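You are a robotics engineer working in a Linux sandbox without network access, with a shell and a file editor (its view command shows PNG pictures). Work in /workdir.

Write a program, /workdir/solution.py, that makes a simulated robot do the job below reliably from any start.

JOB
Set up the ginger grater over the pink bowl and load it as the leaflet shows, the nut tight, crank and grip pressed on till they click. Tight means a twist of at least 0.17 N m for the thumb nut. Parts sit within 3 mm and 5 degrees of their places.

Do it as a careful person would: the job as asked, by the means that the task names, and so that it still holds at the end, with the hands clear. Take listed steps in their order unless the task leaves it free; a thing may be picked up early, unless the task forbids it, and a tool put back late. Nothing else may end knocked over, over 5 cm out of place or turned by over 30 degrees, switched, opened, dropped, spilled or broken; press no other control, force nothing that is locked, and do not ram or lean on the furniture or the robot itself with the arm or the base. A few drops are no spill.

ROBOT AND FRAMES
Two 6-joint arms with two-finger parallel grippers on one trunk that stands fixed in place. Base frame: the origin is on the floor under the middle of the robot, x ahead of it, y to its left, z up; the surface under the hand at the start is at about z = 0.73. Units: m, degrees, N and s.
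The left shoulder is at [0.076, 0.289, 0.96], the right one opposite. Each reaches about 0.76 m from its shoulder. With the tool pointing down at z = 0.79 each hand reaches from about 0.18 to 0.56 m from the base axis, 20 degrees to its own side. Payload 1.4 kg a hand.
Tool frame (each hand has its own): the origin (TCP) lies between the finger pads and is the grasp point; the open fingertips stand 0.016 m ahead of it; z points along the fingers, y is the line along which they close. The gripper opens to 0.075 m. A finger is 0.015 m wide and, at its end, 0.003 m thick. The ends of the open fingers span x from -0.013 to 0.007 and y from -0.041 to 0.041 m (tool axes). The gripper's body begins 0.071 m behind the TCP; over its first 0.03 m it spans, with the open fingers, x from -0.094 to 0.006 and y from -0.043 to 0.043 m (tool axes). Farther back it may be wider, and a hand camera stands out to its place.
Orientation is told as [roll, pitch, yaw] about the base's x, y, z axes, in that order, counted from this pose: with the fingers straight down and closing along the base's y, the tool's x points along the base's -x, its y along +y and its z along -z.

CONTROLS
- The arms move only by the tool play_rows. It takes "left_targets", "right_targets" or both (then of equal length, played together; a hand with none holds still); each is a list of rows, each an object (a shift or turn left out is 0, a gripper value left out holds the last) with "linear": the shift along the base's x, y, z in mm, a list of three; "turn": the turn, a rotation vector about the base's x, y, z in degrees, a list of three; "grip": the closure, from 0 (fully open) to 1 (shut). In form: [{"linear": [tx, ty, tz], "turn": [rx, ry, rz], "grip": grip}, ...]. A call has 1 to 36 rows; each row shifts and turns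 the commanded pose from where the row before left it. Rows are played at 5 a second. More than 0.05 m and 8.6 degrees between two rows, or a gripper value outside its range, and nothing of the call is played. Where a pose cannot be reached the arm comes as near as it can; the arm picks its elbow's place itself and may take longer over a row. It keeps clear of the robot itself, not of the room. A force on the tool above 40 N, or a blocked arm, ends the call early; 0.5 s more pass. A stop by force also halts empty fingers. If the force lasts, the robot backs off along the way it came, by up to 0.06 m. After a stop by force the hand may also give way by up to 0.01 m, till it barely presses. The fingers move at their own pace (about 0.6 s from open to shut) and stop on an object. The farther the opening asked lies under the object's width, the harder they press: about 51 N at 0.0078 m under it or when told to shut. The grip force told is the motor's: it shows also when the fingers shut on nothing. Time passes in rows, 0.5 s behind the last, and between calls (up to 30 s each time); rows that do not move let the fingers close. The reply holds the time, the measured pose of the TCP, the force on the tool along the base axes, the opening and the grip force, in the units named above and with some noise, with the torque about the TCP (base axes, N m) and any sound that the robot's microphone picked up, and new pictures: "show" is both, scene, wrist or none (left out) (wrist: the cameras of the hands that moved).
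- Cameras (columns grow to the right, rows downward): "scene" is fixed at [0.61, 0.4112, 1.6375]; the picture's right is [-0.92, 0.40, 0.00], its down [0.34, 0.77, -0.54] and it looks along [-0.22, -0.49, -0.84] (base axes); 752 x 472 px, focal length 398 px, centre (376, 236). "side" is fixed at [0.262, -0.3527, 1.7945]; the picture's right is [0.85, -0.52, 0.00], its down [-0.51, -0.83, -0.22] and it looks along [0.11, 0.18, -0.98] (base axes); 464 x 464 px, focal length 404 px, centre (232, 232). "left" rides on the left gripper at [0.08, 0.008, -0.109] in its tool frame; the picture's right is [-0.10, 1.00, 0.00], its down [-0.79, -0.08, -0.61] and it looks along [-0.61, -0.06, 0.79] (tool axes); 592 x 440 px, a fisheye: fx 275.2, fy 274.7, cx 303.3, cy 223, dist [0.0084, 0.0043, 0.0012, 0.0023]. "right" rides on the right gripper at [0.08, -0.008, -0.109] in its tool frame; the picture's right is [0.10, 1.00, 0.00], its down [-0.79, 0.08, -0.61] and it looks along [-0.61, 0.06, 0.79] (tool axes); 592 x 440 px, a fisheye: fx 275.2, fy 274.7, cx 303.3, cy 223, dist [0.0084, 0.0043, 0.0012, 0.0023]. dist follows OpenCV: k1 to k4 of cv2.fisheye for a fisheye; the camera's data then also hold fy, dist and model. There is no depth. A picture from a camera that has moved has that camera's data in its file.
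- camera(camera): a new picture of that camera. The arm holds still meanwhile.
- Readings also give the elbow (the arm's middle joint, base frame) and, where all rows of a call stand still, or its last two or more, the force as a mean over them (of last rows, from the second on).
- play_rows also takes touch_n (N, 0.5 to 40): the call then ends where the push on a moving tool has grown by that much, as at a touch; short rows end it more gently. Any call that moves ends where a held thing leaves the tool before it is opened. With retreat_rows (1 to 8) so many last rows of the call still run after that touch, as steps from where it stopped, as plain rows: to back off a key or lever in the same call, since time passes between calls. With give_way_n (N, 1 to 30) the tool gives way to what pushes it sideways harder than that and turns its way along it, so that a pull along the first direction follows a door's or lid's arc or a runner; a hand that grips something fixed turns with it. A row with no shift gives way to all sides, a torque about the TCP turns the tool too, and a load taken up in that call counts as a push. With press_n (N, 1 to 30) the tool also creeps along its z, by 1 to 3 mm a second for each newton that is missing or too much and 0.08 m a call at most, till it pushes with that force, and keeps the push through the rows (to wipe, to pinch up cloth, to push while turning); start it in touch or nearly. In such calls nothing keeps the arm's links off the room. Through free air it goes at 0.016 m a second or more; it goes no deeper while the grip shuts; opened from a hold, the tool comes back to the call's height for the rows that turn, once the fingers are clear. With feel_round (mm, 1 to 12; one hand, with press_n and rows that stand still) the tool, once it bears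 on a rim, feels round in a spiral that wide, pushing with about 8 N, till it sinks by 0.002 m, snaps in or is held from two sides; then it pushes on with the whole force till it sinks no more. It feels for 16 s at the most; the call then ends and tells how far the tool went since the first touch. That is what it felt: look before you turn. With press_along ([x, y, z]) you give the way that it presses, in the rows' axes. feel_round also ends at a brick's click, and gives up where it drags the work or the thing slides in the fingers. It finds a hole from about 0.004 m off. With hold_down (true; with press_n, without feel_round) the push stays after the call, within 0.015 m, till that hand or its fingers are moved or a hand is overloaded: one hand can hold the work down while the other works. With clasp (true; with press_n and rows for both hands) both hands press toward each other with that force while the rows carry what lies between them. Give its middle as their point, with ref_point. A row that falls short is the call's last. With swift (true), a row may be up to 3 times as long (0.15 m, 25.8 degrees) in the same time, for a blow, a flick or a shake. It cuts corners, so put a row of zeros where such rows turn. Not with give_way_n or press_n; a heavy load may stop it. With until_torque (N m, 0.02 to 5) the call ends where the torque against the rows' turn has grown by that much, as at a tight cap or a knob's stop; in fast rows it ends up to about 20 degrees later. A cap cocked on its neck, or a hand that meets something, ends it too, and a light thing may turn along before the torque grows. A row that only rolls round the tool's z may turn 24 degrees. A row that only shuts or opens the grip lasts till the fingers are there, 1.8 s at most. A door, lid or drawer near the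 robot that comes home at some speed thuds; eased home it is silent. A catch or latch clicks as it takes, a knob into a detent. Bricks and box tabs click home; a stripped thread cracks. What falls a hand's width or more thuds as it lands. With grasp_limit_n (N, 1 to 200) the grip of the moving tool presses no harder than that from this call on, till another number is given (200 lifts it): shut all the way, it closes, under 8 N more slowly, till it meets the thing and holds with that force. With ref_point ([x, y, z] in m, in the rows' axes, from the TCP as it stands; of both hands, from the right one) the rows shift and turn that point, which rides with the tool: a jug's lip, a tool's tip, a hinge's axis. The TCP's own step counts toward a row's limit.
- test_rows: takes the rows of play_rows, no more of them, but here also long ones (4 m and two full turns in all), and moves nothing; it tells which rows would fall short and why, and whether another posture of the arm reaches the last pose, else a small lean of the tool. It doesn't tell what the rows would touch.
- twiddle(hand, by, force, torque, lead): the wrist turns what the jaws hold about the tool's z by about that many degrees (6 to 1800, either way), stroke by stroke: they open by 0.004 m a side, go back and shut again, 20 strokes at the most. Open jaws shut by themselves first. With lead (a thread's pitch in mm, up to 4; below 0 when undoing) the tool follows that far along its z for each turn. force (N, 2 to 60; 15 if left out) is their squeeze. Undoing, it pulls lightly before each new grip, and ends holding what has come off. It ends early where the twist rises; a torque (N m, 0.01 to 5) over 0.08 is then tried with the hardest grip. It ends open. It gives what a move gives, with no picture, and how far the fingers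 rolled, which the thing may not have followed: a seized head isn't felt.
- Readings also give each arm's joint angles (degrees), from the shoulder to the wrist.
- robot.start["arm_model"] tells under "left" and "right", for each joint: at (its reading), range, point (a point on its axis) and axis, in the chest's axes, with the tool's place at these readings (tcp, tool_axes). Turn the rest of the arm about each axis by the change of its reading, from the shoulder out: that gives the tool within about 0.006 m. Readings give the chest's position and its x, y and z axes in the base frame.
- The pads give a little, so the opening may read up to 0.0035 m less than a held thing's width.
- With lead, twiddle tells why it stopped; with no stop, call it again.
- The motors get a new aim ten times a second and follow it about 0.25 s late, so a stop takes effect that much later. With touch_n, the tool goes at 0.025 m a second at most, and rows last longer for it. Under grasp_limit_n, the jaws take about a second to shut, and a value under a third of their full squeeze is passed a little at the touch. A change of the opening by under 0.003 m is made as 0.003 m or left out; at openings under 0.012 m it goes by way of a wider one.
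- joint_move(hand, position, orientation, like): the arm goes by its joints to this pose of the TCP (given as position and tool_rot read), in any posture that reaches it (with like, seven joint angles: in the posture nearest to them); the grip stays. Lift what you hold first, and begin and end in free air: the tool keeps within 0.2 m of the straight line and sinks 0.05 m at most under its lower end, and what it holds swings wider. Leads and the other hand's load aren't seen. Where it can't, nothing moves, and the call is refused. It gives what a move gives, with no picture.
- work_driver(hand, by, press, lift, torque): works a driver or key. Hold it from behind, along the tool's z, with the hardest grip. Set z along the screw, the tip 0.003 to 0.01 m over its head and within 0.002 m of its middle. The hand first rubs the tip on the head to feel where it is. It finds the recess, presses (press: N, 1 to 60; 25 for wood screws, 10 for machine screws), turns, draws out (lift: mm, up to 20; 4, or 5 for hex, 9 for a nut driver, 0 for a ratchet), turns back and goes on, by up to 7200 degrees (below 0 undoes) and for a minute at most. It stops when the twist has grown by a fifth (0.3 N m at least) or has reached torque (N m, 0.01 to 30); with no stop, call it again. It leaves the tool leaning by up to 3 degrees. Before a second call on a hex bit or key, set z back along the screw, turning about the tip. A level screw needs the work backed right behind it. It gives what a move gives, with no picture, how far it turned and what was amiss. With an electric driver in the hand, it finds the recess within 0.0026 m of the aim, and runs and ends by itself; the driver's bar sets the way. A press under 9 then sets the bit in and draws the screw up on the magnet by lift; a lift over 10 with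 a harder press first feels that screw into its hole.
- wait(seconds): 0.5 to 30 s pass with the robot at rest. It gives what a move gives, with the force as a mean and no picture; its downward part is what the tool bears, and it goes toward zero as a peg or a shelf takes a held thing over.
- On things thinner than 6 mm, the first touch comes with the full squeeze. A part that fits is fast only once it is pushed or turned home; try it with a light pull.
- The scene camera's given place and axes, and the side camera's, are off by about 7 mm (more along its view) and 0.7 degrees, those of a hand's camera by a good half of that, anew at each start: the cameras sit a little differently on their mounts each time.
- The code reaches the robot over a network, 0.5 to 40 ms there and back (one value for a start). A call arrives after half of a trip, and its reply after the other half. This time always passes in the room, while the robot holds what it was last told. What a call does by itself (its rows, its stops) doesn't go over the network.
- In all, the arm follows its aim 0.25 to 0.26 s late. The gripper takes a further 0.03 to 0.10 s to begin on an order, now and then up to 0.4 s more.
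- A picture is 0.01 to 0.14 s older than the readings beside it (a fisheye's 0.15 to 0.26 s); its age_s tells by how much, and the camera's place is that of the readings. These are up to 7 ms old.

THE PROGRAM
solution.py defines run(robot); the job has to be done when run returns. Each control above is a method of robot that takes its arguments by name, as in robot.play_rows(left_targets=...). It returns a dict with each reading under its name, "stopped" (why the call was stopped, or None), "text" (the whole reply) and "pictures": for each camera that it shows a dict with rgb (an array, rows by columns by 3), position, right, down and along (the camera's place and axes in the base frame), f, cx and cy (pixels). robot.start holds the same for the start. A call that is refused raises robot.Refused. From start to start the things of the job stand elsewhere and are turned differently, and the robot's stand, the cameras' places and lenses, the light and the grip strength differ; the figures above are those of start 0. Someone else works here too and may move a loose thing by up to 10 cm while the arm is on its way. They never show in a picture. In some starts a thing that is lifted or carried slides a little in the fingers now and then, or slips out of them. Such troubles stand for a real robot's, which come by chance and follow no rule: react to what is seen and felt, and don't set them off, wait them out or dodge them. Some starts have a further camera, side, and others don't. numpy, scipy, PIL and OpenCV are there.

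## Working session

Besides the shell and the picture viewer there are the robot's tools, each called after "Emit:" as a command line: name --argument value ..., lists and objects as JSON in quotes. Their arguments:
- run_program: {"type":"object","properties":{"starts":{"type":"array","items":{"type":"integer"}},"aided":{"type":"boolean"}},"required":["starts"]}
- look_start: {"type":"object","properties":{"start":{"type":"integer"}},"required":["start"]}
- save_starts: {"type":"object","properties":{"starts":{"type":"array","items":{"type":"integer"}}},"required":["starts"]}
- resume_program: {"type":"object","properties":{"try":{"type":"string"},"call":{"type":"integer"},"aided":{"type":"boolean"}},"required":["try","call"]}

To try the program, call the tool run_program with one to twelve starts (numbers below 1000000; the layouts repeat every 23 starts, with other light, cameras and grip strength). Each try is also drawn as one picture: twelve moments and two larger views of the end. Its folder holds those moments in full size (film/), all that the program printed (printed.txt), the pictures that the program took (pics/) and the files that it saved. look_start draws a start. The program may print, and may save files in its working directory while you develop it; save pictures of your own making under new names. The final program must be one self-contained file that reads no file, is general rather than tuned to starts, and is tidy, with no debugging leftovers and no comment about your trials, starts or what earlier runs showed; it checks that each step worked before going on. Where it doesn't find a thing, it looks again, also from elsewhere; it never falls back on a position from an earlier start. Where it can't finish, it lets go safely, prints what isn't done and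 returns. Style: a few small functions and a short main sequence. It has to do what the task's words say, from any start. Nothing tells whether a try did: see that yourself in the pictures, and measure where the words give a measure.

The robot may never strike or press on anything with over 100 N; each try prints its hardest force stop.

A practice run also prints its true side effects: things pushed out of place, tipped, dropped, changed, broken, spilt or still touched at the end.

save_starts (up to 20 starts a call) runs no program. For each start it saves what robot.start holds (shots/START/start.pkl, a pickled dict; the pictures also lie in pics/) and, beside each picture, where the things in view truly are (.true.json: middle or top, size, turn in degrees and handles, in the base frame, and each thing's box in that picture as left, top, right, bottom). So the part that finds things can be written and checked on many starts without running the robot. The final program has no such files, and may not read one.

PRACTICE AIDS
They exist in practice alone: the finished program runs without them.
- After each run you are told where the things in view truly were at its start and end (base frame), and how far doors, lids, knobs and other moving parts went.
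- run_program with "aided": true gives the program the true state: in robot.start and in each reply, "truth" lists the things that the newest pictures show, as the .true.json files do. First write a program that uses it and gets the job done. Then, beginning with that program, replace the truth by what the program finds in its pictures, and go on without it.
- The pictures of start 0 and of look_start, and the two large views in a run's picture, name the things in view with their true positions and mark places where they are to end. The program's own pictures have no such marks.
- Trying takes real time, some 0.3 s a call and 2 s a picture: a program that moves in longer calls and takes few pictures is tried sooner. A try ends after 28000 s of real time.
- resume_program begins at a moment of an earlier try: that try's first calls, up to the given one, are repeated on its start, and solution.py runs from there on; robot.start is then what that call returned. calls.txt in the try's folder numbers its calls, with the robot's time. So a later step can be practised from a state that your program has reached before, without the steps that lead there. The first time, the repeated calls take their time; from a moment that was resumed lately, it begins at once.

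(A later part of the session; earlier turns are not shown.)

View /workdir/v/a.png

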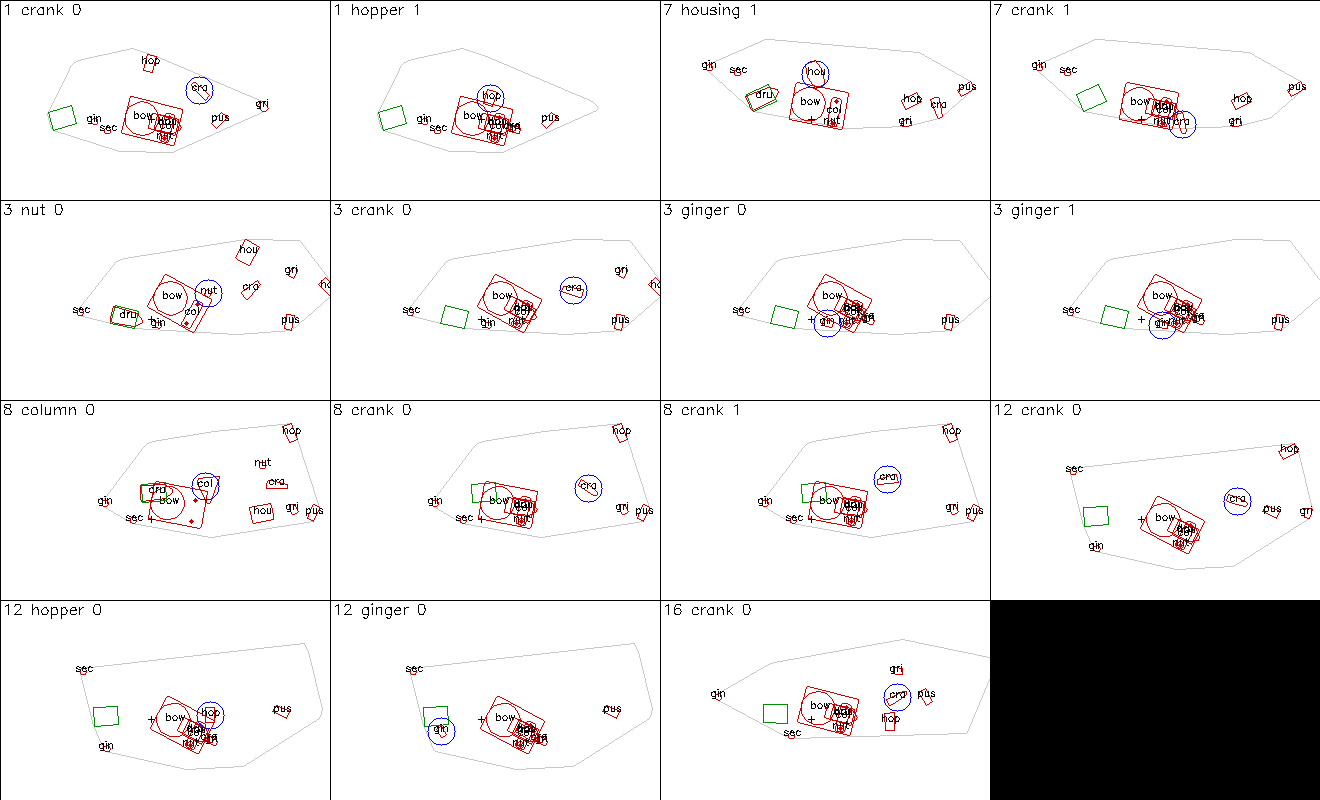

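```bash
cd /workdir/dev; python3 - <<'E'
from sub import *
redef('67','landings','''def landings(thing, count):
    """Stances to put a thing down in. One that has fallen over may be let go aslant, so that it drops onto another side."""
    kind, chance = thing.kind, thing.world.chance
    if not thing.fallen:
        return kind.rests[0]
    ways = chance.choice([0, stance_near(kind.falls, thing.pose)[0]] * 3 + [*range(len(kind.falls))], count)
    slants = chance.integers(2, size=count) * np.where(ways, 22, 10)
    poses = turn("x", slants) @ turn("z", chance.uniform(0, 360, count)) @ kind.falls[ways]
    return shift(z=-at(poses, kind.shape.corners)[..., 2].min(1)) @ poses
''')
redef('67','free_spots','''def free_spots(thing, *kept):
    """Random poses on the table in which a thing is well clear of all others, and of the room that is kept free."""
    world, kind = thing.world, thing.kind
    tried, wanted = (5000, 900) if thing.fallen else (3000, 80)
    spots = world.chance.uniform(world.table.min(0), world.table.max(0), (tried, 2))
    spots = spots[np.hypot(spots[:, 0] - 60, abs(spots[:, 1]) - 300) < 580]
    poses = on_table(*spots.T, world.chance.uniform(0, 360, len(spots))) @ landings(thing, len(spots))
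    skins = at(poses, kind.skin)
    gaps = gap_to(obstacles(world, thing) + [(BASE.shape, pose) for pose in (*world.kept, *kept)], skins, np.zeros(len(kind.skin)))
    gaps = np.minimum(gaps, on_top(world, skins) + 18)
    return poses[gaps > np.clip(np.sort(gaps)[-wanted], 10, 30)][:max(wanted, 500)]
''')
sub('70','thing.fallen = abs(pose[2, 2] - thing.kind.rests[0, 2, 2]) > 0.3','thing.fallen = ((pose @ thing.kind.folds)[:, 2, :3] @ thing.kind.rests[0, 2, :3]).max() < 0.7')
sub('30','''              *((8, pinch((56, 0, 24), yaw, bite=3)) for yaw in range(0, 180, 10))],''','''              *((8, pinch((56, 0, 24), yaw, bite=3)) for yaw in range(0, 180, 10)), (16, pinch((32, 0, 7), bite=3))],''')
sub('30','''GINGER = Kind(Shape([lathe([(0, 11.4), (36, 11.4)])], tint=TAN),
              [(22.8, pinch((0, 0, 33), bite=4, tilts=range(-60, 61, 5)) @ shift(-2.5)), (22.8, pinch((0, 0, 27), bite=5))], ROUND, squeeze=6)''','''END_TO_END = (35, pinch((0, 0, 18), bite=-5, lean=90))
GINGER = Kind(Shape([lathe([(0, 11.4), (36, 11.4)])], tint=TAN),
              [(22.8, pinch((0, 0, 33), bite=4, tilts=range(-60, 61, 5)) @ shift(-2.5)), (22.8, pinch((0, 0, 27), bite=5)), END_TO_END],
              ROUND, squeeze=6)''')
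sub('30','GINGER_ENDS = Kind(GINGER.shape, [(35, pinch((0, 0, 18), bite=-5, lean=90))])','GINGER_ENDS = Kind(GINGER.shape, [END_TO_END])')
sub('30','''(24.2, pinch((0, 0, 9.5), bite=3, tilts=range(90, 271, 5)))], ROUND)''','''(24.2, pinch((0, 0, 9.5), bite=3, tilts=range(90, 271, 5))), (19, pinch((0, 0, 9.5), bite=4, lean=90, tilts=[0]))], ROUND)''')
E
cat > t_fall5.py <<'E'
exec(open('t_fall4.py').read().split("if __name__=='__main__':\n  for")[0])
class Done(Exception): pass
def _enter(*a): raise Done
G['enter']=_enter
for i,c in CASES[int(sys.argv[1])::2]:
    if 'hopper' in c: continue
    w,th=case(i,c); _D.f=open(f'/tmp/case{sys.argv[1]}.txt','w'); t0=time.time()
    name,step,arg=[s for s in steps(w) if s[0]==dict(nut='thumb nut',ginger='first ginger').get(th.name,th.name)][0]
    st=[]; _sd=_o['set_down']
    def set_down(a,p): st.append(p[2,:3].round(1).tolist()); _sd(a,p)
    for tr in range(3):
        try: _D.depth=0; step(arg)
        except Done: r='ok'; break
        except Setback as e: r='FAIL '+str(e)[:22]; free_hands(w.arms)
    print(i,c,r,tr,st,f'{time.time()-t0:.0f}s',flush=True)
E
export OMP_NUM_THREADS=1 OPENBLAS_NUM_THREADS=1; time (echo 0 1 | xargs -n1 -P2 timeout 400 python3 t_fall5.py 2>&1 | tail -20 | cut -c1-300); python3 t_168b.py | tail -6
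```

```text
7 crank 1 FAIL no grasp suits the cra 2 [] 49s
1 crank 0 FAIL no grasp suits the cra 2 [] 60s
7 housing 1 FAIL the housing is out of  2 [] 3s
3 crank 0 ok 0 [[-1.0, 0.0, 0.0], [-0.1, -1.0, 0.0], [0.1, -0.4, 0.9]] 42s
3 nut 0 ok 0 [[-1.0, 0.0, 0.0], [-0.2, -0.1, 1.0]] 31s
3 ginger 1 ok 0 [[-1.0, 0.0, 0.0], [0.1, -0.2, 1.0]] 29s
3 ginger 0 ok 0 [[-1.0, 0.0, 0.0], [0.1, -0.2, 1.0]] 29s
8 column 0 ok 0 [[1.0, 0.0, -0.0]] 5s
8 crank 1 ok 0 [[-0.1, -1.0, 0.0], [-0.1, -0.3, 0.9]] 29s
8 crank 0 FAIL no grasp suits the cra 2 [] 39s
16 crank 0 FAIL no grasp suits the cra 2 [] 41s
12 crank 0 FAIL no grasp suits the cra 2 [] 49s
12 ginger 0 FAIL the ginger is out of r 2 [] 2s
821 right 30 [-0.4  0.2 -0.9] [ 361.  -98.  748. -122.  -16. -117.] 3.7962982654571533
741 right 30 [-0.4  0.2 -0.9] [ 572. -282.  748.   65.  -75.   62.] 3.8928418159484863
738 right 30 [-0.4  0.2 -0.9] [566. -73. 765.  75. -93.  76.] 3.8258039951324463
787 right 30 [-0.5  0.2 -0.8] [ 540. -310.  767.   74.  -95.   46.] 3.9129691123962402
787 right 30 [-0.4  0.2 -0.9] [ 403. -129.  768. -115.  -51.  -70.] 3.8803837299346924
746 right 30 [-0.4  0.2 -0.9] [ 589. -209.  769.   76.  -95.   54.] 4.0710227489471436
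real	3m31.196s
user	6m38.510s
sys	0m7.241s
```

```bash
cd /workdir/dev; cat > t_8b.py <<'E'
exec(open('t_lay.py').read().split("if __name__")[0])
_D.f=open('/tmp/x.txt','w')
def over(w,P): return -on_top(w,at(P,[(95,65,0),(95,-65,0),(-95,65,0),(-95,-65,0)]))
out={}
for d in sorted(glob.glob('../runs/05[5789]_start*')+glob.glob('../runs/070_start*')):
    try: w,_=state(d.split('/')[-1],'0'); y=w.crank.pose[2,1]; w,_=state(d.split('/')[-1],'1')
    except Exception as e: continue
    out.setdefault(int(d.split('start')[1])%23,[]).append((round(over(w,w.base.pose)),round(float(base_gaps([w.cradle],flat(w.base.pose[None,:3,3]),flat(w.base.pose[None,:3,0]))[0,0])),round(y)))
for k in sorted(out): print(k,out[k])
E
python3 t_8b.py; grep " plan " /tmp/fall8.txt | sed 's/  */ /g' | cut -c1-200
```

```text
0 [(9, 55, 1), (8, 42, 1)]
1 [(-4, 163, 1), (-5, 157, 1)]
2 [(-62, 45, 1), (-47, 40, 1)]
3 [(1, 64, 1), (-21, 47, 1)]
4 [(-74, 65, 1), (-69, 30, 1)]
5 [(-52, 76, 1), (-50, 65, 1)]
6 [(-7, 103, 1), (-25, 117, 1)]
7 [(12, 87, 1), (11, 58, 1)]
8 [(29, 24, 1), (23, 24, 1), (34, 24, 1)]
9 [(3, 33, 1), (32, 51, 1), (23, 67, -1)]
10 [(-68, 116, 1), (-65, 90, 1), (-67, 84, 1)]
11 [(-11, 21, 1), (-10, 15, 1), (-16, 23, 1)]
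12 [(-63, 124, 1), (-66, 122, 1), (-64, 121, 1)]
13 [(-56, 70, 1), (-51, 57, 1), (-78, 41, 1)]
14 [(-55, 66, 1), (-71, 56, 1), (-47, 87, 1)]
15 [(-33, 165, 1), (-29, 161, 1), (-33, 170, 1)]
16 [(-12, 40, 1), (9, 46, 1), (4, 54, 1)]
17 [(-7, 88, 1), (9, 107, 1), (4, 101, 1)]
18 [(-6, 24, 1), (-14, 38, 1), (-20, 36, 1)]
19 [(-42, 20, 1), (-38, 29, 1), (-53, 24, 1)]
20 [(-122, 82, 1), (14, 86, 1), (9, 81, 1)]
21 [(-60, 43, 1), (-63, 45, 1), (-54, 55, 1)]
22 [(10, 125, 1), (3, 147, 1)]
 3 plan [ 587. -201.] 44.00 (1 531 -222 31) (0 577 -183 24) (1 506 -209 -9) (0 564 -257 -33) (1 518 -218 -57) (1 512 -189 -63) (1 466 -150 -96) (nut)
 22 plan [ 587. -201.] 44.00 (1 550 -266 4) (0 592 -281 -11) (1 500 -204 -36) (0 570 -230 -41) (1 478 -153 -101) ()
 34 plan [ 549.5 -266. ] 3.86 (0 584 -237 7) (1 539 -237 -10) (0 569 -289 -35) (1 516 -198 -63) (1 459 -150 -104) ()
 46 plan [ 584. -237.] 6.83 (1 539 -237 -10) (0 569 -289 -35) (1 516 -198 -63) (1 459 -150 -104) ()
 58 plan [ 539. -237.] -10.08 (0 569 -289 -35) (1 516 -198 -63) (1 459 -150 -104) ()
 70 plan [ 569. -289.] -35.33 (1 516 -198 -63) (1 459 -150 -104) ()
 82 plan [ 516.5 -198.1] -62.74 (1 459 -150 -104) (column)
 103 plan [ 516.5 -198.1] -62.74 (0 576 -198 -49) (1 436 -147 -123) ()
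 115 plan [ 576.5 -198.1] -49.04 (1 436 -147 -123) (nut)
 137 plan [ 576.5 -198.1] -49.04 (1 436 -147 -123) ()
 149 plan [ 435.5 -146.8] -122.73 (0 451 -58 -119) (bowl column)
 171 plan [ 435.5 -146.8] -122.73 (0 451 -58 -119) (column)
 194 plan [ 435.5 -146.8] -122.73 (1 413 -166 -117) (0 418 -136 -114) (1 406 -146 -112) (0 420 -141 -105) (0 386 -112 -120) ()
 206 plan [ 412.5 -166. ] -116.80 (0 433 -48 -101) ()
 218 plan [433.4 -47.9] -100.58 ()
```

```bash
cd /workdir/dev; grep -c "> wobble" ../runs/0{58,59,70}_*/log.txt | awk -F: '{s+=$2; n++} END{print s,"wobbles in",n}'; python3 - <<'E'
from sub import *
sub('30',''' for yaw in range(0, 180, 10)), (16, pinch((32, 0, 7), bite=3))],''',''' for yaw in range(0, 180, 10))],''')
sub('76','''def plan_drags(''','''def overhang(world, spot, heading):
    """How far the base sticks out beyond the part of the table that the things stood on."""
    corners = spot[..., None] + heading[..., None] * (95 + 65j, 95 - 65j, -95 + 65j, -95 - 65j)
    return -on_top(world, np.stack([corners.real, corners.imag], -1))


def plan_drags(''')
sub('76','''        corners = spots[..., None] + headings[..., None] * (95 + 65j, 95 - 65j, -95 + 65j, -95 - 65j)
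''','')
sub('76','np.maximum(-on_top(world, np.stack([corners.real, corners.imag], -1)) - 10, 0)','np.maximum(overhang(world, spots, headings) - 10, 0)')
sub('76','np.array([9, 9] + [1.3]','np.array([13, 13] + [1.3]')
sub('76','''        totals = effort + cramped @ tolls + off + 20 * np.maximum(off - (0.7 if depth else 1), 0) + 30 * (off > 1)
''','''        totals = (effort + cramped @ tolls + np.maximum(overhang(world, spot, heading) - 36, 0)
                  + off + 20 * np.maximum(off - (0.7 if depth else 1), 0) + 36 * (off > 1))
''')
E
cat > t_8c.py <<'E'
exec(open('fake.py').read().split("if __name__=='__main__'")[0])
_D.f=open('/tmp/x.txt','w')
for p in [(360,-105,-124),(370,-105,-120),(385,-100,-124),(412.5,-166,-116.8),(435.5,-146.8,-122.7),(345,-90,-110)]:
    w,_=state('059_start146','1'); lay_down(w.base,on_table(*p),2); d,t=_pd(w,[])
    print(p,overhang(w,flat(w.base.pose[None,:3,3]),flat(w.base.pose[None,:3,0])).round(),[(p,round(s[-1].real),round(s[-1].imag),round(np.angle(h[-1],deg=True))) for p,s,h in d],[x.name for x in t])
E
python3 t_8c.py; ./F 8 9 11 18 0 2
```

```text
4 wobbles in 36
(360, -105, -124) [65.] [(np.int64(1), 371, -115, -117), (np.int64(1), 386, -110, -116)] []
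(370, -105, -120) [51.] [(np.int64(0), 384, -110, -113)] []
(385, -100, -124) [41.] [] []
(412.5, -166, -116.8) [13.] [(np.int64(0), 441, -156, -103), (np.int64(1), 412, -166, -107), (np.int64(0), 405, -122, -107), (np.int64(1), 393, -112, -115)] []
(435.5, -146.8, -122.7) [-10.] [(np.int64(0), 446, -88, -120)] []
(345, -90, -110) [65.] [(np.int64(0), 356, -100, -105), (np.int64(1), 364, -113, -97), (np.int64(0), 421, -161, -83), (np.int64(1), 391, -109, -116)] []
9 calls 674 drags 4 downs 8 lim 0 site [442.  30.] -99.0 52s []
8 calls 609 drags 7 downs 5 lim 1 site [402. -82.] -109.0 67s []
11 calls 512 drags 2 downs 3 lim 0 site [424.  18.] -105.0 29s []
18 calls 543 drags 5 downs 3 lim 0 site [391. -11.] -122.0 42s []
2 calls 465 drags 4 downs 0 lim 0 site [352. -28.] -111.0 21s []
0 calls 560 drags 3 downs 5 lim 0 site [428. -39.] -101.0 53s []
```

```bash
cd /workdir/dev; python3 - <<'E'
from sub import *
sub('76','''        posts = spots + headings * flat(POSTS)[:, None, None]
        risks = (np.maximum(overhang(world, spots, headings) - 10, 0)
                 + np.maximum(np.hypot(posts.real - 60, abs(posts.imag) - 300) - 580, 0) ** 2 / 100
                 + np.maximum(270 - posts.real, 0) / 10 + 200 * (abs(posts[..., None] - barred) < 25).sum(-1))
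''','''        intrusions = np.maximum(margins - base_gaps(things, spots, headings), 0)
        risks = drag_risks(world, spots, headings, barred) + 3 * intrusions[..., :2].sum(-1)
''')
sub('76','np.logical_or.accumulate(base_gaps(things, spots, headings) < margins, -2)','np.logical_or.accumulate(intrusions > 0, -2)')
sub('76','np.array([13, 13] + [1.3]','np.array([9, 9] + [1.3]')
sub('76','''def plan_drags(''','''def drag_risks(world, spots, headings, barred):
    """What speaks against each step of each drag: the table's edge, and a post that is hard to hold there."""
    posts = spots + headings * flat(POSTS)[:, None, None]
    return (np.maximum(overhang(world, spots, headings) - 10, 0)
            + np.maximum(np.hypot(posts.real - 60, abs(posts.imag) - 300) - 580, 0) ** 2 / 100
            + np.maximum(270 - posts.real, 0) / 10 + 200 * (abs(posts[..., None] - barred) < 25).sum(-1))


def plan_drags(''')
E
cat > t_8d.py <<'E'
exec(open('fake.py').read().split("if __name__=='__main__'")[0])
_D.f=open('/tmp/x.txt','w'); i=int(sys.argv[1]); out=[]
for seed in range(int(os.environ.get('N',2))):
    w=full(i); rg=np.random.default_rng(seed); least=99; most=-99
    for n in range(20):
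        d,t=_pd(w,[])
        for x in t: x.place=shift(0,3000,0)@x.place
        if t: continue
        if not d: break
        _,s,h=d[0]; least=min(least,base_gaps([w.cradle,w.drum],s,h).min()); most=max(most,overhang(w,s,h).max())
        lay_down(w.base,on_table(*np.array([s[-1].real,s[-1].imag,np.angle(h[-1],deg=True)])+rg.normal(0,(5,5,3))*min(len(s)/5,1.5)),2)
    s,h=flat(w.base.pose[None,:3,3]),flat(w.base.pose[None,:3,0])
    out.append(f'n{n} ({s[0].real:.0f} {s[0].imag:.0f} {yaw_of(w.base.pose):.0f}) off {off_site(s,h)[0]:.2f} gap {least:.0f} over {most:.0f}/{overhang(w,s,h)[0]:.0f} |')
print(i,*out,flush=True)
E
export OMP_NUM_THREADS=1 OPENBLAS_NUM_THREADS=1; python3 t_8c.py | sed 's/np.int64//g'; (N=8 python3 t_8d.py 8 &  for i in 0 1 2 3 4 5 6 7 9 10 11; do N=1 python3 t_8d.py $i; done; wait); seq 12 22 | N=1 xargs -n1 -P2 python3 t_8d.py
```

```text
(360, -105, -124) [65.] [((1), 371, -115, -117), ((1), 386, -110, -116)] []
(370, -105, -120) [51.] [((0), 384, -110, -113)] []
(385, -100, -124) [41.] [] []
(412.5, -166, -116.8) [13.] [((0), 441, -156, -103), ((1), 412, -166, -107), ((0), 405, -122, -107), ((1), 393, -112, -115)] []
(435.5, -146.8, -122.7) [-10.] [] ['column']
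(345, -90, -110) [65.] [((0), 356, -100, -105), ((1), 364, -113, -97), ((0), 421, -161, -83), ((1), 391, -109, -116)] []
0 n3 (427 -44 -101) off 0.65 gap 28 over 5/2 |
1 n3 (374 45 -101) off 0.35 gap 99 over -6/-29 |
2 n5 (347 -25 -116) off 0.71 gap 37 over 6/-35 |
3 n6 (421 -79 -115) off 0.74 gap 37 over 6/10 |
4 n2 (378 22 -106) off 0.24 gap 40 over -25/-83 |
5 n1 (428 60 -92) off 0.75 gap 42 over -53/-56 |
6 n3 (367 97 -98) off 0.66 gap 23 over -13/-16 |
7 n2 (430 18 -95) off 0.71 gap 59 over 7/9 |
9 n5 (432 1 -99) off 0.62 gap 46 over 10/16 |
10 n2 (399 -10 -101) off 0.44 gap 70 over -26/-68 |
11 n4 (422 29 -107) off 0.39 gap 24 over -17/-32 |
8 n8 (363 -104 -112) off 0.93 gap 15 over 44/47 | n10 (392 -105 -118) off 0.92 gap 13 over 26/26 | n9 (399 -111 -124) off 0.99 gap 12 over 26/25 | n10 (394 -103 -127) off 0.98 gap 9 over 36/34 | n11 (392 -106 -123) off 0.95 gap 12 over 36/32 | n10 (389 -111 -120) off 0.97 gap 16 over 34/30 | n9 (381 -104 -103) off 0.96 gap 16 over 33/20 | n8 (418 -108 -119) off 0.95 gap 1 over 8/1 |
12 n1 (359 -65 -117) off 0.68 gap 93 over -21/-61 |
14 n1 (386 123 -103) off 0.83 gap 58 over -47/-48 |
13 n4 (353 -38 -102) off 0.67 gap 33 over -52/-56 |
15 n2 (426 11 -111) off 0.44 gap 99 over -14/-31 |
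16 n4 (421 -24 -97) off 0.69 gap 34 over 9/-29 |
17 n7 (370 52 -100) off 0.40 gap 50 over 10/34 |
19 n3 (374 -64 -106) off 0.63 gap 30 over -19/-22 |
20 n1 (433 -23 -112) off 0.56 gap 57 over 1/-0 |
21 n2 (440 55 -110) off 0.66 gap 46 over -35/-77 |
18 n8 (406 8 -118) off 0.59 gap 23 over 9/-19 |
22 n4 (441 -32 -121) off 0.77 gap 39 over 4/-6 |
```

```bash
cd /workdir/dev; python3 - <<'E'
from sub import *
sub('76','+ 36 * (off > 1)','+ 70 * (off > 1)')
E
export OMP_NUM_THREADS=1 OPENBLAS_NUM_THREADS=1; python3 t_8c.py | sed 's/np.int64//g' | sed -n 5p; N=5 python3 t_8d.py 8 & python3 fake.py 8; wait; ./F 11 12 13 14 15 16 17 19 20 21 22 3
```

```text
(435.5, -146.8, -122.7) [-10.] [] ['column']
8 calls 612 drags 8 downs 5 lim 0 site [ 408. -107.] -126.0 81s []
8 n8 (363 -104 -112) off 0.93 gap 15 over 44/47 | n9 (421 -111 -116) off 0.97 gap 1 over -9/-6 | n9 (399 -111 -124) off 0.99 gap 12 over 26/25 | n10 (394 -103 -127) off 0.98 gap 9 over 36/34 | n10 (404 -107 -112) off 0.94 gap -7 over 5/6 |
12 calls 428 drags 1 downs 0 lim 0 site [359. -65.] -118.0 19s []
11 calls 512 drags 2 downs 3 lim 0 site [424.  18.] -105.0 31s []
14 calls 446 drags 1 downs 1 lim 0 site [386. 123.] -104.0 25s []
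13 calls 543 drags 3 downs 4 lim 0 site [371. -30.] -109.0 40s []
16 calls 557 drags 4 downs 4 lim 0 site [411. -12.] -105.0 42s []
15 calls 601 drags 1 downs 8 lim 0 site [425.  12.] -113.0 53s []
17 calls 529 drags 4 downs 3 lim 0 site [389. 100.] -95.0 39s []
19 calls 518 drags 2 downs 4 lim 0 site [373. -59.] -115.0 39s []
21 calls 495 drags 1 downs 3 lim 0 site [439.  56.] -113.0 28s []
20 calls 521 drags 1 downs 4 lim 0 site [433. -23.] -113.0 42s []
22 calls 547 drags 3 downs 4 lim 0 site [430. -48.] -115.0 44s []
3 calls 590 drags 5 downs 5 lim 0 site [438. -54.] -120.0 50s []
```

```bash
cd /workdir/dev; python3 - <<'E'
from sub import *
sub('76','''        order = np.argsort((efforts + hits @ tolls + 0.6 * off_site(spots, headings)).ravel())[:20000]
        cells = (spots.ravel()[order] / 25).round() + 100 * (np.angle(headings.ravel()[order]) * 4).round()
        kept = np.unravel_index(order[np.sort(np.unique(cells, return_index=True)[1])[:200]], spots.shape)
''','''        kept = most_promising(spots, headings, efforts + hits @ tolls)
''')
sub('76','''def plan_drags(''','''def most_promising(spots, headings, costs):
    """Where the drags are that are worth going on from: cheap ones that differ from each other, and the cheapest that end on site."""
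    off = off_site(spots, headings)
    order = np.r_[np.argsort(costs + 99 * (off > 0.97), None)[:5], np.argsort(costs + 0.6 * off, None)[:20000]]
    cells = (spots.ravel()[order] / 25).round() + 100 * (np.angle(headings.ravel()[order]) * 4).round()
    return np.unravel_index(order[np.sort(np.unique(cells, return_index=True)[1])[:200]], spots.shape)


def plan_drags(''')
sub('76','+ 70 * (off > 1)','+ 50 * (off > 1)')
E
export OMP_NUM_THREADS=1 OPENBLAS_NUM_THREADS=1; python3 t_8c.py | sed 's/np.int64//g' & N=8 python3 t_8d.py 8; wait; seq 0 22 | grep -v '^8$' | N=1 xargs -n1 -P2 python3 t_8d.py | sort -n | cut -c1-60
```

```text
(360, -105, -124) [65.] [((1), 371, -115, -117), ((1), 386, -110, -116)] []
(370, -105, -120) [51.] [((0), 384, -110, -113)] []
(385, -100, -124) [41.] [] []
(412.5, -166, -116.8) [13.] [((0), 497, -197, -83), ((0), 394, -110, -115)] ['column']
(435.5, -146.8, -122.7) [-10.] [((1), 420, -173, -112), ((0), 436, -147, -103), ((0), 390, -108, -124)] []
(345, -90, -110) [65.] [((0), 356, -100, -105), ((1), 364, -113, -97), ((0), 421, -161, -83), ((1), 391, -109, -116)] []
8 n11 (387 -115 -119) off 1.00 gap 23 over 33/30 | n13 (380 -114 -119) off 0.99 gap 25 over 44/38 | n19 (418 -182 -78) off 2.40 gap 18 over 26/-8 | n16 (361 -109 -115) off 0.97 gap 23 over 36/52 | n19 (425 -149 -93) off 1.55 gap 23 over 20/-29 | n19 (382 -112 -117) off 0.98 gap 22 over 35/34 | n9 (388 -101 -127) off 0.98 gap 19 over 35/41 | n10 (380 -109 -120) off 0.96 gap 21 over 40/39 |
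0 n3 (427 -44 -101) off 0.65 gap 28 over 5/2 |
1 n3 (374 45 -101) off 0.35 gap 99 over -6/-29 |
2 n5 (347 -25 -116) off 0.71 gap 37 over 6/-35 |
3 n6 (421 -79 -115) off 0.74 gap 37 over 6/10 |
4 n2 (371 17 -100) off 0.43 gap 33 over -21/-84 |
5 n1 (428 60 -92) off 0.75 gap 42 over -53/-56 |
6 n3 (367 97 -98) off 0.66 gap 23 over -13/-16 |
7 n2 (430 18 -95) off 0.71 gap 59 over 7/9 |
9 n3 (437 33 -95) off 0.73 gap 37 over 8/4 |
10 n2 (404 -11 -108) off 0.21 gap 71 over -6/-63 |
11 n4 (416 43 -116) off 0.61 gap 24 over -17/-22 |
12 n1 (359 -65 -117) off 0.68 gap 93 over -21/-61 |
13 n4 (353 -38 -102) off 0.67 gap 33 over -52/-56 |
14 n1 (386 123 -103) off 0.83 gap 58 over -47/-48 |
15 n2 (426 11 -111) off 0.44 gap 99 over -14/-31 |
16 n6 (377 -31 -103) off 0.45 gap 49 over 10/23 |
17 n7 (370 52 -100) off 0.40 gap 50 over 10/34 |
18 n8 (406 8 -118) off 0.59 gap 23 over 9/-19 |
19 n3 (374 -64 -106) off 0.63 gap 30 over -19/-22 |
20 n1 (433 -23 -112) off 0.56 gap 57 over 1/-0 |
21 n2 (440 55 -110) off 0.66 gap 46 over -35/-77 |
22 n4 (441 -32 -121) off 0.77 gap 39 over 4/-6 |
```

```bash
cd /workdir/dev; grep -n "tolls" ../src/76_base.py | cut -c1-170; python3 - <<'E'
from sub import *
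sub('76','np.array([9, 9] + [1.3]','np.array([3, 3] + [1.3]')
sub('76','np.where(tolls < 9,','np.where(tolls < 3,')
E
export OMP_NUM_THREADS=1 OPENBLAS_NUM_THREADS=1; N=8 python3 t_8d.py 8 & (python3 t_8c.py | sed 's/np.int64//g'; for i in 0 2 3 6 9 11 16 18 19; do N=1 python3 t_8d.py $i; done); wait
```

```text
63:    margins, tolls = np.minimum(base_gaps(things, spot, heading) - 3, 22), np.array([9, 9] + [1.3] * (len(things) - 2))
66:        cramped, off = hit | (base_gaps(things, spot, heading, 165) < np.where(tolls < 9, 22, margins)), off_site(spot, heading)
67:        totals = (effort + cramped @ tolls + np.maximum(overhang(world, spot, heading) - 36, 0)
78:        kept = most_promising(spots, headings, efforts + hits @ tolls)
(360, -105, -124) [65.] [((1), 371, -115, -117), ((1), 386, -110, -116)] []
(370, -105, -120) [51.] [((0), 384, -110, -113)] []
(385, -100, -124) [41.] [] []
(412.5, -166, -116.8) [13.] [((0), 497, -197, -83), ((0), 394, -110, -115)] ['column']
(435.5, -146.8, -122.7) [-10.] [((1), 420, -173, -112), ((0), 436, -147, -103), ((0), 390, -108, -124)] []
(345, -90, -110) [65.] [((0), 356, -100, -105), ((1), 364, -113, -97), ((0), 421, -161, -83), ((1), 391, -109, -116)] []
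0 n3 (427 -44 -101) off 0.65 gap 28 over 5/2 |
2 n5 (347 -25 -116) off 0.71 gap 37 over 6/-35 |
3 n6 (421 -79 -115) off 0.74 gap 37 over 6/10 |
6 n3 (367 97 -98) off 0.66 gap 23 over -13/-16 |
9 n3 (437 33 -95) off 0.73 gap 37 over 8/4 |
11 n4 (416 43 -116) off 0.61 gap 24 over -17/-22 |
16 n6 (377 -31 -103) off 0.45 gap 49 over 10/23 |
18 n8 (421 57 -113) off 0.52 gap 23 over 9/-46 |
19 n3 (374 -64 -106) off 0.63 gap 30 over -19/-22 |
8 n13 (372 -110 -112) off 0.97 gap 18 over 34/38 | n16 (391 -114 -116) off 0.99 gap 18 over 39/23 | n11 (379 -107 -117) off 0.94 gap 20 over 38/37 | n19 (381 -102 -118) off 0.90 gap 16 over 37/37 | n12 (386 -111 -123) off 0.98 gap 20 over 34/36 | n13 (390 -109 -123) off 0.96 gap 15 over 30/33 | n9 (397 -109 -119) off 0.96 gap 15 over 24/22 | n13 (382 -111 -121) off 0.97 gap 21 over 38/38 |
```

```bash
cd /workdir/dev; sed -e 's/ginger_place(12.5)/shift(12.3)@STANDING/' -e '/^X=range/,$d' t_site.py > t_site2.py; cat >> t_site2.py <<'E'
_D.f=open('/tmp/x.txt','w')
P=[(390,-110,-118),(441,-91,-107),(360,-105,-124)]+[(x,y,a) for y in (-135,-155) for x in (390,420) for a in (-110,-120,-130)]
for p,r in zip(P,Pool(2).map(f,P)): print(p,' '.join(f'{k} {v:.1f}' for k,v in r.items()))
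E
OMP_NUM_THREADS=1 python3 t_site2.py
```

```text
Still running in the background as job /tmp/bash_jobs.1000/f0c45b367ffe (pid 23036).Exception in thread Thread-3 (_handle_results):
Traceback (most recent call last):
TypeError: _Spy.__getattr__.<locals>.f() takes 0 positional arguments but 1 was given
```

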